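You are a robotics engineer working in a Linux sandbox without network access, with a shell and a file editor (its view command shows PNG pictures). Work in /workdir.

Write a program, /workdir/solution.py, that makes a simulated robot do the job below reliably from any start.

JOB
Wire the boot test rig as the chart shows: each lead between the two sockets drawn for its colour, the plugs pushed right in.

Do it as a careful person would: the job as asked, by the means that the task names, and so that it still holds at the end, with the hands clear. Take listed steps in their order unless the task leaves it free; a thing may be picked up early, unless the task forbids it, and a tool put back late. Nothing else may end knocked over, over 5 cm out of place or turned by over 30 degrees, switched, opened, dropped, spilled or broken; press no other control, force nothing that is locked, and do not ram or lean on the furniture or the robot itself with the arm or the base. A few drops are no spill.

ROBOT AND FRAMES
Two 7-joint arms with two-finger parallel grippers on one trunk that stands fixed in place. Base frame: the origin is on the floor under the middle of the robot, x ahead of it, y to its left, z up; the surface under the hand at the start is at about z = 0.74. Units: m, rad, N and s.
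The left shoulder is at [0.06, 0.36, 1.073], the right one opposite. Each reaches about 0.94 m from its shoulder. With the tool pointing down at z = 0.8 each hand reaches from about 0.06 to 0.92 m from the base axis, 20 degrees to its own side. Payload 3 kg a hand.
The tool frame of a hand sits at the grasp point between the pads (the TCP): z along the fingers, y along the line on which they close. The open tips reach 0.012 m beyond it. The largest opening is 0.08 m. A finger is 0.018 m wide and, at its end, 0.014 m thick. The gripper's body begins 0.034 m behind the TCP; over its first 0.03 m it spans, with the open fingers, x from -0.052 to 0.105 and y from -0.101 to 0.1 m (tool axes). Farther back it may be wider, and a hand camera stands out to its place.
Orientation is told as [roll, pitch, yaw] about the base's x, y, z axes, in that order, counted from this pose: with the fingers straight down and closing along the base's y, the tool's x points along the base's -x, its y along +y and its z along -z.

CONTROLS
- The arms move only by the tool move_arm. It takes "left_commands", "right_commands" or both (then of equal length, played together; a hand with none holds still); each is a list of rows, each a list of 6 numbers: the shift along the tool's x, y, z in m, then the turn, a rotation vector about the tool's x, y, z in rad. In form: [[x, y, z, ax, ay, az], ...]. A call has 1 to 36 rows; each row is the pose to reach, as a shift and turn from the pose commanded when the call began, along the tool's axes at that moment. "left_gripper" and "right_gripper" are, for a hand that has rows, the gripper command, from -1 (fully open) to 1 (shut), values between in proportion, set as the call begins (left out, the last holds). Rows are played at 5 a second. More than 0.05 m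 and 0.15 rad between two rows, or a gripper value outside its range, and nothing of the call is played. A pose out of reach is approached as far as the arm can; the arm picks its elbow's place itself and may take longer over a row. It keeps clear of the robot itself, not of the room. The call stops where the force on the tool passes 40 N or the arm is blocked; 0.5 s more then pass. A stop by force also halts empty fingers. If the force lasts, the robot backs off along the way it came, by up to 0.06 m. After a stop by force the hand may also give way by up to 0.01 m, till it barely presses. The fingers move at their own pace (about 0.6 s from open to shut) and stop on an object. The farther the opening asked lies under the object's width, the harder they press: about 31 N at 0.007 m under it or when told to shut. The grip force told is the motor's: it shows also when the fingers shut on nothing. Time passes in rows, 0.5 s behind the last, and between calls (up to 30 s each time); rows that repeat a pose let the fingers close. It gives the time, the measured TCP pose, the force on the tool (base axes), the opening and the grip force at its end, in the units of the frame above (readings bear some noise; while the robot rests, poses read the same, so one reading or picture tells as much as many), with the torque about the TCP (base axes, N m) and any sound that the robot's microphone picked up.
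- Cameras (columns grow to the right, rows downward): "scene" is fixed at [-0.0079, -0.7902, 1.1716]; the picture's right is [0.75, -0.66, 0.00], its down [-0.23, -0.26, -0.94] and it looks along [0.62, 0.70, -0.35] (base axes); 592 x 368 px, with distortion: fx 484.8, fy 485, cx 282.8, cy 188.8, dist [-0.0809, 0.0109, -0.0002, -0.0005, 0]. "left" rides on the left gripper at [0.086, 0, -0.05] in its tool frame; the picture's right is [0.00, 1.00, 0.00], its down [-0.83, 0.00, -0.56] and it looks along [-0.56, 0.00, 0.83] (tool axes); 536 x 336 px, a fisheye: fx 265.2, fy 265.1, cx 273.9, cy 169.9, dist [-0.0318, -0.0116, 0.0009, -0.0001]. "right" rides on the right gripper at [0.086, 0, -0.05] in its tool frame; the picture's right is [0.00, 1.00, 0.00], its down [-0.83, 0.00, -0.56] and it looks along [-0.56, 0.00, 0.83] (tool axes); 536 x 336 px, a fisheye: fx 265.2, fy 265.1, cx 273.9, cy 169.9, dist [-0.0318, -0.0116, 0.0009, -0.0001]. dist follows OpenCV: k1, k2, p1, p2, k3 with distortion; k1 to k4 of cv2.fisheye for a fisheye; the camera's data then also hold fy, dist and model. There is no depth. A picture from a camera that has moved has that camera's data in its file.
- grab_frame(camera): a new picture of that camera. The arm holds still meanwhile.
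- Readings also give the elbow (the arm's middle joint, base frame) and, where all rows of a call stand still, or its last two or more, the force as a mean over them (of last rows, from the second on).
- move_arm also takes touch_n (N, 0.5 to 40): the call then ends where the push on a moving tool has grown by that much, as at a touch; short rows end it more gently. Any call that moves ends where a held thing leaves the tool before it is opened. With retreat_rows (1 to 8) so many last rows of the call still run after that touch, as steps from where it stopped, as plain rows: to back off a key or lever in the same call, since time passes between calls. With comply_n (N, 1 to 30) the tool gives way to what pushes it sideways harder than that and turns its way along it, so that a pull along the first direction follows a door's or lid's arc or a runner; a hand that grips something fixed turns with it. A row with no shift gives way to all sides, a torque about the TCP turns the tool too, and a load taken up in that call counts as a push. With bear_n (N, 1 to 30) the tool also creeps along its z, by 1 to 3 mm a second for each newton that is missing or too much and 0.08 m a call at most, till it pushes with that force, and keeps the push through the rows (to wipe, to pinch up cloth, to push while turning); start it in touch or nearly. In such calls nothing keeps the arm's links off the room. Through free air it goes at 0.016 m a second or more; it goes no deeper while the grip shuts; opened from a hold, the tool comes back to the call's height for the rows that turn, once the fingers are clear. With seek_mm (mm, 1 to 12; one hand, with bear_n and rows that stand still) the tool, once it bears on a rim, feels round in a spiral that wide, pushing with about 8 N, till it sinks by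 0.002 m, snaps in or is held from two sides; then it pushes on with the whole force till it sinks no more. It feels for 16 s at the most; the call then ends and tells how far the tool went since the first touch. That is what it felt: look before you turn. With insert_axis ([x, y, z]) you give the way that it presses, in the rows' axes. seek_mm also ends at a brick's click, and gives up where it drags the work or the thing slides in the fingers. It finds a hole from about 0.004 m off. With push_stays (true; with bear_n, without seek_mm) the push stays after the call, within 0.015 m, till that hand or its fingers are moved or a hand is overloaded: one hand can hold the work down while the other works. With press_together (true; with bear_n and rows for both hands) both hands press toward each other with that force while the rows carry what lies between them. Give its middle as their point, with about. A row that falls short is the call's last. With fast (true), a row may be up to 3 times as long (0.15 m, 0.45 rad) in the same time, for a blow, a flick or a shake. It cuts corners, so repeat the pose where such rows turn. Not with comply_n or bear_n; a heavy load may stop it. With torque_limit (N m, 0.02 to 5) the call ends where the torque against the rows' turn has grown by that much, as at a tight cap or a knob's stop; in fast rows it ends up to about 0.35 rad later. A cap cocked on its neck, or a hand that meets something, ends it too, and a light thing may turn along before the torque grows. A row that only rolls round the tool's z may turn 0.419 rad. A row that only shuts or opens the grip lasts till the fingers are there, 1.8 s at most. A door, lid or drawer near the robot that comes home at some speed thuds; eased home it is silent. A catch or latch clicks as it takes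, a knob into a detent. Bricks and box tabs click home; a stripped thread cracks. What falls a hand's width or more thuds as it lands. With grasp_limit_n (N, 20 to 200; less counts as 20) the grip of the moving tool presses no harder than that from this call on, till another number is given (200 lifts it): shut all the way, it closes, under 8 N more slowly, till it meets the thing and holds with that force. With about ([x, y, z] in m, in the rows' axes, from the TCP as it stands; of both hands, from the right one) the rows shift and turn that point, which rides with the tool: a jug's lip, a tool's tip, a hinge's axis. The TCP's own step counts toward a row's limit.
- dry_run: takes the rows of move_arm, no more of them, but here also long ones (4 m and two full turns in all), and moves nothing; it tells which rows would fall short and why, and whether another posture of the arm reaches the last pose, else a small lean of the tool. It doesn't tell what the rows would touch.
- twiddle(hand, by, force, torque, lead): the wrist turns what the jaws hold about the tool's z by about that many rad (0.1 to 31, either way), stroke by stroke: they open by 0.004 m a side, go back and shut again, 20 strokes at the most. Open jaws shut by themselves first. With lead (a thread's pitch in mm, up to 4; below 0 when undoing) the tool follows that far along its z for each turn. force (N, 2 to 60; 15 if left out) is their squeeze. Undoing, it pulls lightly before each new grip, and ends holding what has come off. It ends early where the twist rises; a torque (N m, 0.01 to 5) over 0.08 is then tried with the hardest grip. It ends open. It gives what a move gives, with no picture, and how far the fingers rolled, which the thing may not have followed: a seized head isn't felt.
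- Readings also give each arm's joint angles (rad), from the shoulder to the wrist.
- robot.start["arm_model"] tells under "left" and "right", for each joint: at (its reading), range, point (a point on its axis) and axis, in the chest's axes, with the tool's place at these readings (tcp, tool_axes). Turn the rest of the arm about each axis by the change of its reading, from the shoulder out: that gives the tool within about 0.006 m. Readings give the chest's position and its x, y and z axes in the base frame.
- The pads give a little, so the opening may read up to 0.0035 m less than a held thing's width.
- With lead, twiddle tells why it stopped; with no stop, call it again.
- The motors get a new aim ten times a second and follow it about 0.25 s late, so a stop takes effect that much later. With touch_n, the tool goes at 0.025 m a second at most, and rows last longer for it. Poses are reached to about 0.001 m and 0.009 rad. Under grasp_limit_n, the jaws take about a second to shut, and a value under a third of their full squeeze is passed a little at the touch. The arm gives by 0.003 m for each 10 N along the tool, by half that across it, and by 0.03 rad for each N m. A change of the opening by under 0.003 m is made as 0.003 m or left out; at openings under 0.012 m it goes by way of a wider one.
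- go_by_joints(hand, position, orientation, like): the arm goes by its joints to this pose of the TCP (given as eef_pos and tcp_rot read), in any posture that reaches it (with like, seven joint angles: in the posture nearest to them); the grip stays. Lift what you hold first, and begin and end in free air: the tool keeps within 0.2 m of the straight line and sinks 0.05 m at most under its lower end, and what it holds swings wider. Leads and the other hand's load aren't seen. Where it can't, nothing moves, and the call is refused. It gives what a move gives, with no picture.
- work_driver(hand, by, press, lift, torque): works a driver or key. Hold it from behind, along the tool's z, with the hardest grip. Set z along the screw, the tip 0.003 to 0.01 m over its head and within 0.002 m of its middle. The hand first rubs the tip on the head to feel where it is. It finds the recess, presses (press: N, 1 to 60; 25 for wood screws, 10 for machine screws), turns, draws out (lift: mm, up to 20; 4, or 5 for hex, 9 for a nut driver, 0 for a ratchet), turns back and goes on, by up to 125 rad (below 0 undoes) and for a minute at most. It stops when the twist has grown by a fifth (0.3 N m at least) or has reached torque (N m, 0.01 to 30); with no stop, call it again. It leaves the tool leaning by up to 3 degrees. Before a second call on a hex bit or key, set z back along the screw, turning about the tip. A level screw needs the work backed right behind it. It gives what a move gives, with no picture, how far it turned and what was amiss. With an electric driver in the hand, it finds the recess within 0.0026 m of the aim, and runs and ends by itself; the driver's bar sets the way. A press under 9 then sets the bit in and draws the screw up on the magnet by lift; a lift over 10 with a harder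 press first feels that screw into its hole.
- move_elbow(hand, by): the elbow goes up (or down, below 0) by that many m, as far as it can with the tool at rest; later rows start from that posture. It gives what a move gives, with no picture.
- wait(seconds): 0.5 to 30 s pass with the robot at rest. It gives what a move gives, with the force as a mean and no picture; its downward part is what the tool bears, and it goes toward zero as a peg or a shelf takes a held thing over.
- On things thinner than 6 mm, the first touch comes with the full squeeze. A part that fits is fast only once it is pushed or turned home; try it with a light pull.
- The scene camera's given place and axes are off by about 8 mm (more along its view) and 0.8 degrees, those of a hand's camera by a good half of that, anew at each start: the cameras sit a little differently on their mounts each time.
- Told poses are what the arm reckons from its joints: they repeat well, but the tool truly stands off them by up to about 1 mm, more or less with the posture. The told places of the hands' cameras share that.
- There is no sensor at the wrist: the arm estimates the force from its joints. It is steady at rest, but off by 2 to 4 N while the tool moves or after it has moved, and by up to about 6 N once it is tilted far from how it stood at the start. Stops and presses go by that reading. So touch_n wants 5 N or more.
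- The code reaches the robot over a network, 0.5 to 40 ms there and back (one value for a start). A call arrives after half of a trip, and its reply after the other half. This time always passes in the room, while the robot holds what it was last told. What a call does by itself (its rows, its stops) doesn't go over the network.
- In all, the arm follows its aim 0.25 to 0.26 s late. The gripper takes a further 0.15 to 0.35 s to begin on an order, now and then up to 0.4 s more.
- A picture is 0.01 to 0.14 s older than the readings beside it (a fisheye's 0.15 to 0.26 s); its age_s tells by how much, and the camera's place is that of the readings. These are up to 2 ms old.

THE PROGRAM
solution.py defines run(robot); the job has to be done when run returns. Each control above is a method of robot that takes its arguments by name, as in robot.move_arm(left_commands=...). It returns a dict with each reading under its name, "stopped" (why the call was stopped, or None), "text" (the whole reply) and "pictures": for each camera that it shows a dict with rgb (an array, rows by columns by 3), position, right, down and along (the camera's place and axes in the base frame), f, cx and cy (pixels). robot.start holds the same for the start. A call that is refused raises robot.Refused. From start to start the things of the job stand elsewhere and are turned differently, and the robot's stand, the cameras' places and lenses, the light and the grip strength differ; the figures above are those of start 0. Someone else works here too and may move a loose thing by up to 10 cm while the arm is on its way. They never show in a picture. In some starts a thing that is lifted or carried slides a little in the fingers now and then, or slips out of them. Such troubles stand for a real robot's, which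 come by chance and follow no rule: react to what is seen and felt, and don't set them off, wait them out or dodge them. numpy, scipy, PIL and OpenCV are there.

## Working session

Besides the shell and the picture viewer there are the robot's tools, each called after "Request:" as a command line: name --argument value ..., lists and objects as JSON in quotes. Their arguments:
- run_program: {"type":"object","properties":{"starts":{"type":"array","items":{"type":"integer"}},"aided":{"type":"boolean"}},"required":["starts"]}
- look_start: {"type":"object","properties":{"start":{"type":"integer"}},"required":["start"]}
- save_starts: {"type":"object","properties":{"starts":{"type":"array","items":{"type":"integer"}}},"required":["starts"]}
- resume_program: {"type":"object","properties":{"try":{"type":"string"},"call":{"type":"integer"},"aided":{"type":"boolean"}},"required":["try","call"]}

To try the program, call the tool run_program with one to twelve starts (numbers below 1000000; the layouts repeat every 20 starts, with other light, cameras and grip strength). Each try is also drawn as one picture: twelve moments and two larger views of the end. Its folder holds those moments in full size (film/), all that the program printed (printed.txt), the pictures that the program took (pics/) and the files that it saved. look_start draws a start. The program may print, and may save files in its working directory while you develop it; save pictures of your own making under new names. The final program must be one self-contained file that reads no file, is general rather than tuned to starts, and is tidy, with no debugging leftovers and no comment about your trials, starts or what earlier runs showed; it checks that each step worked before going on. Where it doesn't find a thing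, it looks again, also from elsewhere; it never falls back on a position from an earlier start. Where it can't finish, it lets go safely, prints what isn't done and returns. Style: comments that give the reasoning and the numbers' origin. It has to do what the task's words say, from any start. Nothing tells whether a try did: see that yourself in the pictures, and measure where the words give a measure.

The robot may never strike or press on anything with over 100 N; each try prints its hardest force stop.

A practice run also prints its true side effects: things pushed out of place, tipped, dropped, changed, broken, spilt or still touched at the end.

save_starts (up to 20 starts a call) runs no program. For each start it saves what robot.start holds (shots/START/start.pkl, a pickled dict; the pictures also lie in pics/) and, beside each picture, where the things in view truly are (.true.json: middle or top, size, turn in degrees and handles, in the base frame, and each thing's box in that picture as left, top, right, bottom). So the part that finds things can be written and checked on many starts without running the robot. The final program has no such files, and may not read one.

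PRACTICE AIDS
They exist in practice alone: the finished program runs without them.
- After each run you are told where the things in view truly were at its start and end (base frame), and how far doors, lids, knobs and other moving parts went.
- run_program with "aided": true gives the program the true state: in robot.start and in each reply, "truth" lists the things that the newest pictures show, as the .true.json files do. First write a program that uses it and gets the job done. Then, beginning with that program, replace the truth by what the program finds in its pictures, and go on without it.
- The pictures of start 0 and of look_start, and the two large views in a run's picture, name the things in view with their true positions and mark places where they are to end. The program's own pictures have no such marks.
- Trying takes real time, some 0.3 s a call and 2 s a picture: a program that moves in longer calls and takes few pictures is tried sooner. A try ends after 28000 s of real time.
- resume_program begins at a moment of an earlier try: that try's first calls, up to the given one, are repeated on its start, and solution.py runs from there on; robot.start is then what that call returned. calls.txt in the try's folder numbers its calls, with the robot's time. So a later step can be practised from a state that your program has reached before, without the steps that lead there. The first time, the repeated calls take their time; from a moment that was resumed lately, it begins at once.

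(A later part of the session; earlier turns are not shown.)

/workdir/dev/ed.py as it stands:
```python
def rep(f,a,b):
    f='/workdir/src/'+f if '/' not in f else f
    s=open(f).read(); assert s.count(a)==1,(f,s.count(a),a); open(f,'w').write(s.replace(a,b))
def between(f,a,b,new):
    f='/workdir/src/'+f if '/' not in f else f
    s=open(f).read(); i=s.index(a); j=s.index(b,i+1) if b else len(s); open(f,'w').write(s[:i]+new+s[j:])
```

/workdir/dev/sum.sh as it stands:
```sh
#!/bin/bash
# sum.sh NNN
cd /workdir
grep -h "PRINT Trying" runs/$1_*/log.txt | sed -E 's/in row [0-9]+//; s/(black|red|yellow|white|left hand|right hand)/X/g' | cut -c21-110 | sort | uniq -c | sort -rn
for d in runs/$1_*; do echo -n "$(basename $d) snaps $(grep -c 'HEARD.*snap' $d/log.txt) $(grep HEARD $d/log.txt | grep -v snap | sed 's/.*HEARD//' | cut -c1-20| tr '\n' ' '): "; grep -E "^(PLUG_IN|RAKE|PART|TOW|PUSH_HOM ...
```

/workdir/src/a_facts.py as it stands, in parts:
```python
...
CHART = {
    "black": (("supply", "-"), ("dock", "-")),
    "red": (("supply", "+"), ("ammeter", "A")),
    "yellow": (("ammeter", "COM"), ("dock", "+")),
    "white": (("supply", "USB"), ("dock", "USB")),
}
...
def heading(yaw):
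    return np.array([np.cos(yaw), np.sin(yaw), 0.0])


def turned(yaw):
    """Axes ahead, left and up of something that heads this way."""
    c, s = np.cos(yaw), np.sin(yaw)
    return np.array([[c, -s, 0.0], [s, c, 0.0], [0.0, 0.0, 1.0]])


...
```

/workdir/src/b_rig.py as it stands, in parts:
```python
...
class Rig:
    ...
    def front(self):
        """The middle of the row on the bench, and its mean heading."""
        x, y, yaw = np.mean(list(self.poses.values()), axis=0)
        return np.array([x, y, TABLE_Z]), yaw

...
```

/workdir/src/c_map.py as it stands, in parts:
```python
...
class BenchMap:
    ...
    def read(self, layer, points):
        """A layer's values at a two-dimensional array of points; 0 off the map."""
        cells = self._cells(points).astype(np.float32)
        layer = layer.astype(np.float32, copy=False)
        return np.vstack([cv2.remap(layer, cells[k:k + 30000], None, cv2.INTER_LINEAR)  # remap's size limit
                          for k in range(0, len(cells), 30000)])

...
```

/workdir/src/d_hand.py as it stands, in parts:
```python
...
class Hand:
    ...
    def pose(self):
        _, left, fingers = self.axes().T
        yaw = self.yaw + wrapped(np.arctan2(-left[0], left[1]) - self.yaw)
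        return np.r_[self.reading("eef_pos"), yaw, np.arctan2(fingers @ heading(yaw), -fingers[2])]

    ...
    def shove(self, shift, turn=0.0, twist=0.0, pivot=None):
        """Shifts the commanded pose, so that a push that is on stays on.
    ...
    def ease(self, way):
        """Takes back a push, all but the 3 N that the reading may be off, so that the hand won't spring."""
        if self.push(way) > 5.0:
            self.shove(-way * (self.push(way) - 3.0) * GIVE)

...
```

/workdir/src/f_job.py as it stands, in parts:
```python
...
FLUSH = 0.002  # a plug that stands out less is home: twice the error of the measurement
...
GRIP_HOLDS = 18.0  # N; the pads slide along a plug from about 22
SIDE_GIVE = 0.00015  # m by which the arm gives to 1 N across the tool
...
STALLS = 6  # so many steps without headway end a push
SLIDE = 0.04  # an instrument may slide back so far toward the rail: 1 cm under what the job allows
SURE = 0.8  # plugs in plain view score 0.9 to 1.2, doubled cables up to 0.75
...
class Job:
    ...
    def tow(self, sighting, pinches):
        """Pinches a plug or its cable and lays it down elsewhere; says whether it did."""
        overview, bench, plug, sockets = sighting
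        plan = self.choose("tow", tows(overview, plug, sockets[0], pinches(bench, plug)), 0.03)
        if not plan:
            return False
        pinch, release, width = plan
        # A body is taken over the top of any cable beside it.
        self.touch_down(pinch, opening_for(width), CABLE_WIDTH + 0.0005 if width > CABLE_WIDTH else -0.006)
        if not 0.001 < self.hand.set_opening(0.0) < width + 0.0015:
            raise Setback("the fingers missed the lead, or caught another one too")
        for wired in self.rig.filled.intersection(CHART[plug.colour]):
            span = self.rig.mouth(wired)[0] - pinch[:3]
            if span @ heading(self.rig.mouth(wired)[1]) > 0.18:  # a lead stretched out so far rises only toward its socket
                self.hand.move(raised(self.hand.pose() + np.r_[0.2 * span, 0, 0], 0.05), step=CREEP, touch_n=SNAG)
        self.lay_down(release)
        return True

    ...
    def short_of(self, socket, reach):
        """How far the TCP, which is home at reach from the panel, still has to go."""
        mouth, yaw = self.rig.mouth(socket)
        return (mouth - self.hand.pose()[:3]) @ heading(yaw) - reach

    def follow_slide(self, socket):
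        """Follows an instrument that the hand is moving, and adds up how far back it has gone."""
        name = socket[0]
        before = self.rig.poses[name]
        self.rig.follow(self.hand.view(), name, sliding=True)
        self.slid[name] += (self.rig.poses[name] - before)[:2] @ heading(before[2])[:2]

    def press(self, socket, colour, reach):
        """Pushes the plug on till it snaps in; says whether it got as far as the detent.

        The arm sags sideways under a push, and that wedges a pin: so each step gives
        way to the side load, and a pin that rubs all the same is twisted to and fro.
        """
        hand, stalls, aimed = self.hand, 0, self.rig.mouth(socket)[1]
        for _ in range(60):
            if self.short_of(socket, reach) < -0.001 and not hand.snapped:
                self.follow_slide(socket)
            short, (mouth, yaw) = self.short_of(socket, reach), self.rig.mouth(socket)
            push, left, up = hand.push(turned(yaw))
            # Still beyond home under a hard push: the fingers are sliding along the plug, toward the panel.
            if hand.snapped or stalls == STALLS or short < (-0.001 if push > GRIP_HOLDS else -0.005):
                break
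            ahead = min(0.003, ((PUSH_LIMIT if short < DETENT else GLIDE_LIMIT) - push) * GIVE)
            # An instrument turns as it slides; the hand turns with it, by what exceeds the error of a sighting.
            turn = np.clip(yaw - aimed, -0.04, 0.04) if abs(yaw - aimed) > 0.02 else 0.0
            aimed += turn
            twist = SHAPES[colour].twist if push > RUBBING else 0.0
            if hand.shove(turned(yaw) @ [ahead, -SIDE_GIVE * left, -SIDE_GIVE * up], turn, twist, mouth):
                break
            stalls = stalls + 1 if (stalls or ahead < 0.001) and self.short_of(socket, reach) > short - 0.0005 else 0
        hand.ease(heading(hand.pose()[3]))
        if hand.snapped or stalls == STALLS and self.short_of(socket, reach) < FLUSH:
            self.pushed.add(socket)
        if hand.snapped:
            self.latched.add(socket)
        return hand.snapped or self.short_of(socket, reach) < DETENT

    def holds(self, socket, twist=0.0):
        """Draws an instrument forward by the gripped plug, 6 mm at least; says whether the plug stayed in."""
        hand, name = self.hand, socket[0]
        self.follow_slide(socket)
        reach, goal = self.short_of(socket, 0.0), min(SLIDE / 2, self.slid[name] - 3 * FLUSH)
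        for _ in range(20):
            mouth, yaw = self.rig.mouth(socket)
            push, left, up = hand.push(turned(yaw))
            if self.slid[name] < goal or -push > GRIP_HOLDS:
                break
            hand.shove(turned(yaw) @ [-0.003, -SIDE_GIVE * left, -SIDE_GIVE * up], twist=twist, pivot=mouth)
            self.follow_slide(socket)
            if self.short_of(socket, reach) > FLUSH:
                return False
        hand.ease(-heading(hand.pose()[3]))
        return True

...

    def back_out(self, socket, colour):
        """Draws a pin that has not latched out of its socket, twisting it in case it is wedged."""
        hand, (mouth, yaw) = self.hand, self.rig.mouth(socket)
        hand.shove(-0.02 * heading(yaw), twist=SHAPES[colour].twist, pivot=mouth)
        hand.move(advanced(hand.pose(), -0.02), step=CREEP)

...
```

```bash
cd /workdir && grep -E "TRUE|Err" runs/052_start6006/log.txt | sed 's/true //g; s/TRUE//' | cut -c1-100
```

```text
 1 0.002 0 [6.4, -1.3, -2.0] slid 1.9 F 9 False
 3 0.001 0.03 [6.2, -0.4, -2.0] slid 2.8 F 8 False
 5 0.001 0.03 [5.7, -1.4, -2.0] slid 4.1 F 9 False
 7 0.0005 0.03 [4.5, -0.6, -2.0] slid 4.9 F 8 False
 9 0.0005 0.03 [5.5, -0.4, -2.0] slid 5.0 F 9 False
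 11 0.0005 0.03 [5.5, -0.4, -2.0] slid 6.2 F 8 False
 13 0.0005 0.03 [5.0, -1.4, -2.0] slid 6.6 F 7 False
 15 0.0005 1e-06 [5.0, -1.4, -2.0] slid 7.4 F 8 False
 17 0.0005 1e-06 [4.8, -0.4, -2.0] slid 8.7 F 9 False
 19 0.0005 1e-06 [4.8, -0.4, -2.0] slid 10.0 F 10 False
 21 0.0005 1e-06 [5.4, -1.2, -2.0] slid 10.1 F 10 False
 23 0.001 0.03 [4.2, -0.4, -2.0] slid 10.9 F 9 False
 25 0.001 0.03 [4.7, -1.1, -2.0] slid 11.2 F 10 False
 27 0.001 0.03 [4.2, -1.1, -2.0] slid 12.6 F 10 False
 29 0.001 0.03 [4.7, -1.8, -2.0] slid 13.3 F 10 False
 31 0.001 1e-06 [4.3, -2.7, -2.0] slid 14.0 F 13 False
 33 0.001 1e-06 [4.1, -0.7, -1.0] slid 14.9 F 14 False
 35 0.001 1e-06 [4.7, -1.4, -1.0] slid 15.7 F 14 False
 37 0.001 1e-06 [3.8, -1.0, -2.0] slid 17.6 F 12 False
```

```bash
cd /workdir && python - <<'P'
exec(open('dev/ed.py').read())
rep('f_job.py','def press(self, socket, colour, reach):','def press(self, socket, colour, reach, steps=60):')
rep('f_job.py','''        for _ in range(60):
            if self.short_of(socket, reach) < -0.001 and not hand.snapped:''','''        for _ in range(steps):
            if self.short_of(socket, reach) < -0.001:''')
rep('f_job.py','if hand.snapped or stalls == STALLS or short < (-0.001','if stalls == STALLS or short < (-0.001')
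rep('f_job.py','''            if hand.shove(turned(yaw) @ [ahead, -SIDE_GIVE * left, -SIDE_GIVE * up], turn, twist, mouth):
''','''            last = hand.snapped  # the snap comes 1 mm before the end, so one more step follows it
            if hand.shove(turned(yaw) @ [ahead, -SIDE_GIVE * left, -SIDE_GIVE * up], turn, twist, mouth) or last:
''')
between('f_job.py','    def holds(','    def back_out(','''    def holds(self, socket, colour, twist=0.0):
        """Draws an instrument forward by the gripped plug, 6 mm at least; says whether the plug stayed in."""
        hand, name = self.hand, socket[0]
        self.follow_slide(socket)
        hand.snapped = False
        reach, goal = self.short_of(socket, 0.0), min(SLIDE / 2, self.slid[name] - 3 * FLUSH)
        for _ in range(20):
            mouth, yaw = self.rig.mouth(socket)
            push, left, up = hand.push(turned(yaw))
            if self.slid[name] < goal or -push > GRIP_HOLDS:
                break
            hand.shove(turned(yaw) @ [-0.003, -SIDE_GIVE * left, -SIDE_GIVE * up], twist=twist, pivot=mouth)
            self.follow_slide(socket)
            if self.short_of(socket, reach) > FLUSH:
                return False
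        hand.ease(-heading(hand.pose()[3]))
        self.press(socket, colour, reach, REPRESS)
        return True

    def draw_back(self, socket, colour):
        """Returns an instrument that has slid far. A plug stiff enough to push it also holds enough to draw it."""
        if self.slid[socket[0]] < SLIDE or socket not in self.pushed:
            return
        self.follow_slide(socket)
        reach = self.short_of(socket, 0.0)
        if self.holds(socket, colour):
            return
        if self.short_of(socket, reach) < 2 * FLUSH:  # still in its detent: no second snap will end this push
            self.press(socket, colour, reach, REPRESS + 3)
        else:
            self.latched.discard(socket)
            self.press(socket, colour, reach)

''')
rep('f_job.py','''SLIDE = 0.04 ''','''REPRESS = 6  # so many steps of a push undo the 1.5 mm by which a plug may creep out under a pull
SLIDE = 0.04 ''')
rep('f_job.py','''            if span @ heading(self.rig.mouth(wired)[1]) > 0.18:  # a lead stretched out so far rises only toward its socket
''','''            if span @ heading(self.rig.front()[1]) > 0.18:  # so far out, it may be too taut to rise straight up
''')
rep('f_job.py','''        for wired in self.rig.filled.intersection(CHART[plug.colour]):
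            span''','''        for wired in self.rig.filled.intersection(CHART[plug.colour]):
            span''')
P
sed -i 's/REPRESS/RESEAT/g' src/f_job.py; dev/mk.sh final; python dev/lint.py; dev/mk.sh; cp -r src /tmp/src_053
```

```text
1823 solution.py
unused local search row
1936 solution.py
```

Request:
run_program --starts '[9001,9002,9004,9005,9006,9007,9009,9010,9011,9013,9016,9018]'

```text
start 9001: the program ran to its end; ended at 1309 s after 581 calls; force stops 0; side effects: none; picture: runs/053_start9001/film.png
truly, at the start (base frame, m): black lead middle [0.624, 0.205, 0.743]; black test plug middle [0.582, 0.038, 0.746], turned -6.0 degrees; black test plug middle [0.63, 0.033, 0.746], turned -6.0 degrees; red lead middle [0.567, -0.271, 0.743]; red test plug middle [0.533, -0.145, 0.746], turned 4.0 degrees; red test plug middle [0.581, -0.142, 0.746], turned 4.0 degrees; yellow lead middle [0.523, 0.207, 0.743]; yellow test plug middle [0.471, 0.088, 0.746], turned -13.0 degrees; yellow test plug middle [0.518, 0.078, 0.746], turned -13.0 degrees; white lead middle [0.487, -0.246, 0.742]; white data plug middle [0.441, -0.096, 0.744], turned 27.0 degrees; white data plug middle [0.484, -0.074, 0.744], turned 27.0 degrees; bench supply middle [0.754, 0.133, 0.787], turned -91.0 degrees; boot dock middle [0.754, -0.209, 0.774], turned -98.0 degrees; ammeter middle [0.776, -0.04, 0.782], turned -89.0 degrees; wiring chart middle [0.96, -0.066, 0.917], turned -88.0 degrees
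truly, at the end (base frame, m): black lead middle [0.571, -0.025, 0.756]; black test plug middle [0.668, 0.153, 0.774], turned 90.0 degrees; black test plug middle [0.683, -0.201, 0.774], turned 86.0 degrees; red lead middle [0.569, 0.004, 0.762]; red test plug middle [0.667, 0.077, 0.774], turned -90.0 degrees; red test plug middle [0.686, 0.001, 0.774], turned -89.0 degrees; yellow lead middle [0.567, -0.073, 0.764]; yellow test plug middle [0.686, -0.159, 0.774], turned 86.0 degrees; yellow test plug middle [0.686, -0.041, 0.774], turned 91.0 degrees; white lead middle [0.553, -0.023, 0.754]; white data plug middle [0.663, 0.19, 0.774], turned -88.0 degrees; white data plug middle [0.676, -0.245, 0.774], turned -96.0 degrees
All eight plugs are home.

start 9002: the program ran to its end; ended at 1004 s after 446 calls; force stops 0; side effects: none; picture: runs/053_start9002/film.png
truly, at the start (base frame, m): black lead middle [0.493, 0.18, 0.743]; black test plug middle [0.502, 0.008, 0.746], turned 11.0 degrees; black test plug middle [0.549, 0.017, 0.746], turned 11.0 degrees; red lead middle [0.555, -0.269, 0.743]; red test plug middle [0.517, -0.145, 0.746], turned 6.0 degrees; red test plug middle [0.565, -0.14, 0.746], turned 6.0 degrees; yellow lead middle [0.397, -0.008, 0.743]; yellow test plug middle [0.4, -0.138, 0.746], turned 12.0 degrees; yellow test plug middle [0.447, -0.128, 0.746], turned 12.0 degrees; white lead middle [0.441, -0.401, 0.742]; white data plug middle [0.402, -0.238, 0.744], turned 5.0 degrees; white data plug middle [0.45, -0.233, 0.744], turned 5.0 degrees; boot dock middle [0.693, -0.298, 0.774], turned -96.0 degrees; bench supply middle [0.709, 0.043, 0.787], turned -85.0 degrees; ammeter middle [0.72, -0.14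, 0.782], turned -97.0 degrees
truly, at the end (base frame, m): black lead middle [0.514, -0.106, 0.75]; black test plug middle [0.636, 0.061, 0.774], turned 91.0 degrees; black test plug middle [0.613, -0.286, 0.774], turned 83.0 degrees; red lead middle [0.512, -0.052, 0.755]; red test plug middle [0.637, -0.015, 0.774], turned -89.0 degrees; red test plug middle [0.636, -0.088, 0.774], turned -97.0 degrees; yellow lead middle [0.503, -0.162, 0.756]; yellow test plug middle [0.618, -0.245, 0.774], turned 84.0 degrees; yellow test plug middle [0.631, -0.13, 0.774], turned 83.0 degrees; white lead middle [0.5, -0.108, 0.756]; white data plug middle [0.63, 0.097, 0.774], turned -84.0 degrees; white data plug middle [0.603, -0.33, 0.774], turned -99.0 degrees
All eight plugs are home.

start 9004: the program ran to its end; ended at 1139 s after 511 calls; force stops 2, the hardest at 40 N; side effects: none; picture: runs/053_start9004/film.png
truly, at the start (base frame, m): black lead middle [0.52, 0.312, 0.743]; black test plug middle [0.461, 0.151, 0.746], turned -12.0 degrees; black test plug middle [0.507, 0.141, 0.746], turned -12.0 degrees; red lead middle [0.527, -0.15, 0.743]; red test plug middle [0.481, -0.044, 0.746], turned 33.0 degrees; red test plug middle [0.521, -0.017, 0.746], turned 33.0 degrees; yellow lead middle [0.407, 0.164, 0.743]; yellow test plug middle [0.39, 0.035, 0.746], turned 3.0 degrees; yellow test plug middle [0.438, 0.038, 0.746], turned 3.0 degrees; white lead middle [0.428, -0.232, 0.742]; white data plug middle [0.358, -0.079, 0.744], turned 16.0 degrees; white data plug middle [0.404, -0.066, 0.744], turned 16.0 degrees; boot dock middle [0.632, -0.225, 0.774], turned -108.0 degrees; bench supply middle [0.666, 0.14, 0.787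], turned -88.0 degrees; ammeter middle [0.65, -0.046, 0.782], turned -96.0 degrees; wiring chart middle [0.888, -0.08, 0.917], turned -102.0 degrees
truly, at the end (base frame, m): black lead middle [0.45, -0.032, 0.756]; black test plug middle [0.573, -0.21, 0.774], turned 77.0 degrees; black test plug middle [0.598, 0.152, 0.774], turned 98.0 degrees; red lead middle [0.502, 0.096, 0.759]; red test plug middle [0.607, 0.077, 0.774], turned -83.0 degrees; red test plug middle [0.604, 0.006, 0.774], turned -102.0 degrees; yellow lead middle [0.483, -0.049, 0.761]; yellow test plug middle [0.584, -0.169, 0.774], turned 76.0 degrees; yellow test plug middle [0.596, -0.035, 0.774], turned 78.0 degrees; white lead middle [0.462, -0.031, 0.757]; white data plug middle [0.589, 0.189, 0.774], turned -80.0 degrees; white data plug middle [0.559, -0.252, 0.774], turned -105.0 degrees
All eight plugs are home.

start 9005: the program ran to its end; ended at 977 s after 436 calls; force stops 0; side effects: none; picture: runs/053_start9005/film.png
truly, at the start (base frame, m): black lead middle [0.566, 0.239, 0.743]; black test plug middle [0.567, 0.068, 0.746], turned 8.0 degrees; black test plug middle [0.614, 0.074, 0.746], turned 8.0 degrees; red lead middle [0.611, -0.236, 0.743]; red test plug middle [0.588, -0.108, 0.746], turned -1.0 degrees; red test plug middle [0.636, -0.109, 0.746], turned -1.0 degrees; yellow lead middle [0.501, 0.224, 0.743]; yellow test plug middle [0.474, 0.098, 0.746], turned -1.0 degrees; yellow test plug middle [0.522, 0.096, 0.746], turned -1.0 degrees; white lead middle [0.553, -0.311, 0.742]; white data plug middle [0.49, -0.155, 0.744], turned 14.0 degrees; white data plug middle [0.536, -0.143, 0.744], turned 14.0 degrees; bench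 supply middle [0.74, 0.183, 0.787], turned -79.0 degrees; ammeter middle [0.771, 0.004, 0.782], turned -86.0 degrees; boot dock middle [0.79, -0.153, 0.774], turned -84.0 degrees
truly, at the end (base frame, m): black lead middle [0.548, 0.005, 0.753]; black test plug middle [0.701, -0.16, 0.774], turned 96.0 degrees; black test plug middle [0.648, 0.185, 0.774], turned 101.0 degrees; red lead middle [0.561, 0.027, 0.753]; red test plug middle [0.662, 0.11, 0.774], turned -79.0 degrees; red test plug middle [0.678, 0.04, 0.774], turned -86.0 degrees; yellow lead middle [0.565, -0.057, 0.76]; yellow test plug middle [0.696, -0.119, 0.774], turned 96.0 degrees; yellow test plug middle [0.681, -0.002, 0.774], turned 93.0 degrees; white lead middle [0.552, -0.012, 0.756]; white data plug middle [0.637, 0.221, 0.774], turned -78.0 degrees; white data plug middle [0.701, -0.205, 0.774], turned -84.0 degrees
All eight plugs are home.

start 9006: the program ran to its end; ended at 993 s after 479 calls; force stops 0; side effects: none; picture: runs/053_start9006/film.png
truly, at the start (base frame, m): black lead middle [0.441, 0.231, 0.743]; black test plug middle [0.508, 0.083, 0.746], turned 28.0 degrees; black test plug middle [0.556, 0.091, 0.746], turned 33.0 degrees; red lead middle [0.5, -0.217, 0.743]; red test plug middle [0.489, -0.087, 0.746], turned -6.0 degrees; red test plug middle [0.537, -0.092, 0.746], turned -6.0 degrees; yellow lead middle [0.394, 0.208, 0.744]; yellow test plug middle [0.361, 0.085, 0.746], turned 0.0 degrees; yellow test plug middle [0.408, 0.076, 0.746], turned -1.0 degrees; white lead middle [0.405, -0.36, 0.742]; white data plug middle [0.372, -0.195, 0.744], turned 3.0 degrees; white data plug middle [0.42, -0.193, 0.744],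 turned 3.0 degrees; boot dock middle [0.661, -0.237, 0.774], turned -98.0 degrees; bench supply middle [0.694, 0.103, 0.787], turned -87.0 degrees; ammeter middle [0.704, -0.067, 0.782], turned -87.0 degrees
truly, at the end (base frame, m): black lead middle [0.461, -0.057, 0.752]; black test plug middle [0.601, -0.236, 0.774], turned 90.0 degrees; black test plug middle [0.603, 0.117, 0.774], turned 93.0 degrees; red lead middle [0.487, -0.014, 0.769]; red test plug middle [0.607, 0.041, 0.774], turned -87.0 degrees; red test plug middle [0.612, -0.03, 0.774], turned -87.0 degrees; yellow lead middle [0.486, -0.129, 0.762]; yellow test plug middle [0.601, -0.194, 0.774], turned 90.0 degrees; yellow test plug middle [0.614, -0.072, 0.774], turned 93.0 degrees; white lead middle [0.479, -0.068, 0.758]; white data plug middle [0.597, 0.155, 0.774], turned -86.0 degrees; white data plug middle [0.597, -0.282, 0.775], turned -86.0 degrees
All eight plugs are home.

start 9007: the program ran to its end; ended at 1118 s after 513 calls; force stops 0; side effects: none; picture: runs/053_start9007/film.png
truly, at the start (base frame, m): black lead middle [0.594, 0.153, 0.743]; black test plug middle [0.586, -0.019, 0.746], turned 7.0 degrees; black test plug middle [0.635, -0.014, 0.746], turned 6.0 degrees; red lead middle [0.616, -0.259, 0.743]; red test plug middle [0.592, -0.135, 0.746], turned 7.0 degrees; red test plug middle [0.64, -0.129, 0.746], turned 7.0 degrees; yellow lead middle [0.559, 0.147, 0.745]; yellow test plug middle [0.474, 0.047, 0.746], turned -30.0 degrees; yellow test plug middle [0.514, 0.027, 0.746], turned -30.0 degrees; white lead middle [0.49, -0.316, 0.742]; white data plug middle [0.475, -0.149, 0.744], turned -3.0 degrees; white data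 plug middle [0.523, -0.151, 0.744], turned -3.0 degrees; bench supply middle [0.783, 0.043, 0.787], turned -94.0 degrees; boot dock middle [0.741, -0.288, 0.774], turned -99.0 degrees
truly, at the end (base frame, m): black lead middle [0.535, -0.086, 0.757]; black test plug middle [0.7, 0.067, 0.774], turned -93.0 degrees; black test plug middle [0.657, -0.272, 0.774], turned -100.0 degrees; red lead middle [0.623, -0.078, 0.771]; red test plug middle [0.696, -0.009, 0.774], turned -93.0 degrees; red test plug middle [0.708, -0.077, 0.774], turned -93.0 degrees; yellow lead middle [0.596, -0.127, 0.757]; yellow test plug middle [0.664, -0.23, 0.774], turned 80.0 degrees; yellow test plug middle [0.619, -0.094, 0.754], turned 97.0 degrees; white lead middle [0.551, -0.093, 0.756]; white data plug middle [0.699, 0.105, 0.774], turned -93.0 degrees; white data plug middle [0.645, -0.316, 0.773], turned -100.0 degrees
Not done: yellow into ammeter COM

start 9009: the program ran to its end; ended at 2147 s after 937 calls; force stops 0; side effects: none; picture: runs/053_start9009/film.png
truly, at the start (base frame, m): black lead middle [0.571, 0.272, 0.743]; black test plug middle [0.545, 0.102, 0.746], turned -1.0 degrees; black test plug middle [0.593, 0.102, 0.746], turned 0.0 degrees; red lead middle [0.503, -0.144, 0.747]; red test plug middle [0.538, -0.028, 0.747], turned -31.0 degrees; red test plug middle [0.584, -0.034, 0.746], turned -30.0 degrees; yellow lead middle [0.498, 0.098, 0.743]; yellow test plug middle [0.438, -0.017, 0.746], turned -17.0 degrees; yellow test plug middle [0.484, -0.031, 0.746], turned -17.0 degrees; white lead middle [0.536, -0.271, 0.742]; white data plug middle [0.448, -0.123, 0.744], turned 26.0 degrees; white data plug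 middle [0.485, -0.117, 0.744], turned 19.0 degrees; bench supply middle [0.75, 0.139, 0.787], turned -84.0 degrees; boot dock middle [0.771, -0.203, 0.774], turned -90.0 degrees
truly, at the end (base frame, m): black lead middle [0.585, -0.05, 0.762]; black test plug middle [0.681, -0.201, 0.774], turned 90.0 degrees; black test plug middle [0.674, 0.152, 0.774], turned 94.0 degrees; red lead middle [0.565, 0.002, 0.77]; red test plug middle [0.678, 0.076, 0.774], turned -86.0 degrees; red test plug middle [0.676, 0.007, 0.774], turned -92.0 degrees; yellow lead middle [0.562, -0.118, 0.765]; yellow test plug middle [0.682, -0.159, 0.774], turned -90.0 degrees; yellow test plug middle [0.674, -0.035, 0.774], turned 88.0 degrees; white lead middle [0.562, -0.05, 0.759]; white data plug middle [0.667, 0.188, 0.773], turned -82.0 degrees; white data plug middle [0.678, -0.246, 0.774], turned -90.0 degrees
All eight plugs are home.

start 9010: the program ran to its end; ended at 2127 s after 941 calls; force stops 0; side effects: none; picture: runs/053_start9010/film.png
truly, at the start (base frame, m): black lead middle [0.486, 0.202, 0.744]; black test plug middle [0.441, 0.037, 0.746], turned -1.0 degrees; black test plug middle [0.489, 0.031, 0.746], turned -5.0 degrees; red lead middle [0.548, -0.302, 0.743]; red test plug middle [0.506, -0.193, 0.746], turned 30.0 degrees; red test plug middle [0.547, -0.169, 0.746], turned 30.0 degrees; yellow lead middle [0.446, 0.061, 0.744]; yellow test plug middle [0.371, -0.045, 0.746], turned -21.0 degrees; yellow test plug middle [0.414, -0.065, 0.746], turned -23.0 degrees; white lead middle [0.322, -0.305, 0.742]; white data plug middle [0.328, -0.137, 0.744], turned -10.0 degrees; white data plug middle [0.375, -0.146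, 0.744], turned -10.0 degrees; boot dock middle [0.661, -0.3, 0.774], turned -99.0 degrees; ammeter middle [0.679, -0.131, 0.782], turned -94.0 degrees; wiring chart middle [0.872, -0.183, 0.917], turned -91.0 degrees; bench supply middle [0.648, 0.051, 0.787], turned -81.0 degrees
truly, at the end (base frame, m): black lead middle [0.393, -0.044, 0.749]; black test plug middle [0.568, -0.255, 0.774], turned 71.0 degrees; black test plug middle [0.317, 0.061, 0.624], turned -178.0 degrees; red lead middle [0.463, -0.047, 0.758]; red test plug middle [0.585, -0.016, 0.774], turned -81.0 degrees; red test plug middle [0.592, -0.084, 0.774], turned -94.0 degrees; yellow lead middle [0.474, -0.125, 0.757]; yellow test plug middle [0.582, -0.215, 0.774], turned 71.0 degrees; yellow test plug middle [0.589, -0.125, 0.774], turned 85.0 degrees; white lead middle [0.424, -0.094, 0.754]; white data plug middle [0.564, 0.095, 0.774], turned -79.0 degrees; white data plug middle [0.55, -0.295, 0.774], turned -110.0 degrees
Not done: black into supply -

start 9011: the program ran to its end; ended at 828 s after 369 calls; force stops 0; side effects: none; picture: runs/053_start9011/film.png
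truly, at the start (base frame, m): black lead middle [0.527, 0.272, 0.744]; black test plug middle [0.536, 0.099, 0.746], turned 2.0 degrees; black test plug middle [0.58, 0.113, 0.746], turned 12.0 degrees; red lead middle [0.505, -0.216, 0.744]; red test plug middle [0.536, -0.094, 0.746], turned -23.0 degrees; red test plug middle [0.579, -0.106, 0.746], turned -21.0 degrees; yellow lead middle [0.484, 0.261, 0.743]; yellow test plug middle [0.427, 0.145, 0.746], turned -13.0 degrees; yellow test plug middle [0.474, 0.132, 0.746], turned -14.0 degrees; white lead middle [0.477, -0.218, 0.744]; white data plug middle [0.419, -0.061, 0.744], turned 12.0 degrees; white data plug middle [0.466, -0.051, 0.744], turned 10.0 degrees; boot dock middle [0.728, -0.167, 0.774], turned -105.0 degrees; ammeter middle [0.758, -0.002, 0.782], turned -95.0 degrees; bench supply middle [0.765, 0.168, 0.787], turned -90.0 degrees; wiring chart middle [0.944, 0.023, 0.917], turned -94.0 degrees
truly, at the end (base frame, m): black lead middle [0.52, 0.048, 0.752]; black test plug middle [0.644, -0.141, 0.774], turned 74.0 degrees; black test plug middle [0.675, 0.187, 0.774], turned 90.0 degrees; red lead middle [0.553, 0.058, 0.757]; red test plug middle [0.675, 0.111, 0.774], turned -90.0 degrees; red test plug middle [0.672, 0.048, 0.774], turned -95.0 degrees; yellow lead middle [0.539, -0.043, 0.758]; yellow test plug middle [0.655, -0.1, 0.774], turned 75.0 degrees; yellow test plug middle [0.669, 0.007, 0.774], turned 85.0 degrees; white lead middle [0.55, 0.034, 0.756]; white data plug middle [0.628, -0.182, 0.774], turned -108.0 degrees; white data plug middle [0.671, 0.225, 0.774], turned -88.0 degrees; pink phone body middle [0.373, -0.938, 0.758], turned -95.0 degrees
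All eight plugs are home.

start 9013: the program ran to its end; ended at 1215 s after 588 calls; force stops 0; side effects: none; picture: runs/053_start9013/film.png
truly, at the start (base frame, m): black lead middle [0.658, 0.106, 0.743]; black test plug middle [0.543, -0.022, 0.746], turned -34.0 degrees; black test plug middle [0.583, -0.049, 0.746], turned -34.0 degrees; red lead middle [0.545, -0.293, 0.743]; red test plug middle [0.516, -0.166, 0.746], turned 2.0 degrees; red test plug middle [0.564, -0.164, 0.746], turned 2.0 degrees; yellow lead middle [0.526, 0.038, 0.743]; yellow test plug middle [0.449, -0.067, 0.746], turned -26.0 degrees; yellow test plug middle [0.492, -0.088, 0.746], turned -26.0 degrees; white lead middle [0.435, -0.431, 0.742]; white data plug middle [0.44, -0.263, 0.744], turned -10.0 degrees; white data plug middle [0.487, -0.271, 0.744], turned -10.0 degrees; bench supply middle [0.778, 0.005, 0.787], turned -95.0 degrees; boot dock middle [0.679, -0.321, 0.774], turned -100.0 degrees; ammeter middle [0.74, -0.167, 0.782], turned -96.0 degrees
truly, at the end (base frame, m): black lead middle [0.542, -0.116, 0.751]; black test plug middle [0.691, 0.032, 0.774], turned 85.0 degrees; black test plug middle [0.629, -0.305, 0.774], turned 82.0 degrees; red lead middle [0.579, -0.04, 0.761]; red test plug middle [0.675, -0.114, 0.774], turned -98.0 degrees; red test plug middle [0.684, -0.043, 0.774], turned -95.0 degrees; yellow lead middle [0.585, -0.252, 0.77]; yellow test plug middle [0.669, -0.156, 0.774], turned 82.0 degrees; yellow test plug middle [0.636, -0.264, 0.774], turned 82.0 degrees; white lead middle [0.533, -0.121, 0.752]; white data plug middle [0.69, 0.07, 0.774], turned -94.0 degrees; white data plug middle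 [0.619, -0.348, 0.773], turned -101.0 degrees
All eight plugs are home.

start 9016: the program ran to its end; ended at 1130 s after 488 calls; force stops 1, the hardest at 40 N; side effects: none; picture: runs/053_start9016/film.png
truly, at the start (base frame, m): black lead middle [0.637, 0.214, 0.743]; black test plug middle [0.567, 0.057, 0.746], turned -16.0 degrees; black test plug middle [0.613, 0.044, 0.746], turned -16.0 degrees; red lead middle [0.603, -0.254, 0.743]; red test plug middle [0.535, -0.142, 0.746], turned 14.0 degrees; red test plug middle [0.581, -0.13, 0.746], turned 14.0 degrees; yellow lead middle [0.454, 0.092, 0.742]; yellow test plug middle [0.47, -0.037, 0.746], turned 18.0 degrees; yellow test plug middle [0.516, -0.022, 0.746], turned 18.0 degrees; white lead middle [0.564, -0.387, 0.742]; white data plug middle [0.51, -0.228, 0.744], turned 11.0 degrees; white data plug middle [0.557, -0.219, 0.744], turned 11.0 degrees; bench supply middle [0.783, 0.066, 0.787], turned -86.0 degrees; ammeter middle [0.817, -0.102, 0.782], turned -90.0 degrees; boot dock middle [0.803, -0.259, 0.774], turned -88.0 degrees
truly, at the end (base frame, m): black lead middle [0.598, -0.09, 0.749]; black test plug middle [0.722, 0.089, 0.774], turned 87.0 degrees; black test plug middle [0.716, -0.258, 0.774], turned 91.0 degrees; red lead middle [0.602, -0.033, 0.761]; red test plug middle [0.718, 0.014, 0.774], turned -93.0 degrees; red test plug middle [0.727, -0.061, 0.774], turned -90.0 degrees; yellow lead middle [0.614, -0.181, 0.757]; yellow test plug middle [0.727, -0.103, 0.774], turned 91.0 degrees; yellow test plug middle [0.715, -0.216, 0.774], turned 92.0 degrees; white lead middle [0.608, -0.079, 0.753]; white data plug middle [0.72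, 0.127, 0.774], turned -92.0 degrees; white data plug middle [0.713, -0.303, 0.774], turned -89.0 degrees
All eight plugs are home.

start 9018: the program ran to its end; ended at 1311 s after 551 calls; force stops 1, the hardest at 40 N; side effects: none; picture: runs/053_start9018/film.png
truly, at the start (base frame, m): black lead middle [0.446, 0.122, 0.743]; black test plug middle [0.478, -0.044, 0.746], turned 19.0 degrees; black test plug middle [0.525, -0.033, 0.746], turned 20.0 degrees; red lead middle [0.469, -0.303, 0.743]; red test plug middle [0.481, -0.174, 0.746], turned -16.0 degrees; red test plug middle [0.527, -0.187, 0.746], turned -16.0 degrees; yellow lead middle [0.368, 0.179, 0.743]; yellow test plug middle [0.39, 0.05, 0.746], turned 18.0 degrees; yellow test plug middle [0.432, 0.069, 0.746], turned 23.0 degrees; white lead middle [0.328, -0.288, 0.74]; white data plug middle [0.374, -0.127, 0.744], turned -25.0 degrees; white data plug middle [0.418, -0.147, 0.744], turned -24.0 degrees; bench supply middle [0.706, 0.092, 0.787], turned -92.0 degrees; ammeter middle [0.697, -0.074, 0.782], turned -90.0 degrees; boot dock middle [0.673, -0.241, 0.774], turned -97.0 degrees; wiring chart middle [0.895, -0.063, 0.917], turned -89.0 degrees
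truly, at the end (base frame, m): black lead middle [0.479, -0.035, 0.76]; black test plug middle [0.606, -0.235, 0.774], turned 88.0 degrees; black test plug middle [0.617, 0.114, 0.774], turned 89.0 degrees; red lead middle [0.492, -0.018, 0.755]; red test plug middle [0.614, 0.038, 0.774], turned -92.0 degrees; red test plug middle [0.611, -0.029, 0.774], turned -91.0 degrees; yellow lead middle [0.486, -0.136, 0.758]; yellow test plug middle [0.608, -0.193, 0.774], turned 88.0 degrees; yellow test plug middle [0.61, -0.071, 0.774], turned 90.0 degrees; white lead middle [0.491, -0.065, 0.758]; white data plug middle [0.614, 0.152, 0.774], turned -91.0 degrees; white data plug middle [0.601, -0.279, 0.774], turned -93.0 degrees
All eight plugs are home.
```

```bash
cd /workdir; grep -n "holds(" src/*.py; dev/sum.sh 053 | head -60; wc -l src/*.py
```

```text
src/f_job.py:359:    def holds(self, socket, colour, twist=0.0):
src/f_job.py:384:        if self.holds(socket, colour):
src/f_job.py:484:        if self.holds(socket, shape.twist):
     11 the X plug is not held properly
      7 the fingers missed the lead, or caught another one too
      4 a finger came down on something thicker than a cable
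      2 the X plug did not go into its socket
      1 the X stopped: stopped  (X): the held thing left the tool; the commanded pose is now the m
      1 the X stopped: stopped  (X): the force on the tool changed by as much as was asked; the co
      1 the X stopped: out of reach
053_start9001 snaps 8 : bk bk B * bb * bc bp ba * ba B B rk R R W wn W Y yb Y 
053_start9002 snaps 8 : B bk * bk B rk R rn rb R W wu wu W Y Y 
053_start9004 snaps 8 : bk bb B P B rk ru rb R P R W wn W Y yu Y 
053_start9005 snaps 8 : bk B bn B rk rp ru R R W W Y * yb Y Y 
053_start9006 snaps 8 : rk R R Y yu Y B bb ~ bb ~ bb B W W 
053_start9007 snaps 7 : rk R R Y yu ya * yb yh * bk B bb B wb ~ W wu W 
053_start9009 snaps 8 : bb B B R rn R W W * W * wb W * wb wn W * wb W * Y yh ~ yb ~ W * wb W * wb W * wn W * wn W * wa ~ yh yb * yn Y W 
053_start9010 snaps 7 : rk R R yb Y yu * Y bu bb B bu bn bb bb ~ bn ba bb ~ wp wc * wn W * wb W W bu ~ bp bh bh * bh * bh * 
053_start9011 snaps 8 : B B W wb W rn R R Y yb Y 
053_start9013 snaps 8  thud   thud  : bb B B rb rp R rn rn R W W Y yu yk yb Y 
053_start9016 snaps 8 : B bk B rp R ru rb rb R P W wb W Y yc * yc Y 
053_start9018 snaps 8  thud STOP 25 (right : B bn B rk R R W ~ * wn W wb W * W P P Y yb yu yb Y 
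  151 src/a_facts.py
  308 src/b_rig.py
  327 src/c_map.py
  200 src/d_hand.py
  202 src/e_plan.py
  632 src/f_job.py
 1820 total
```

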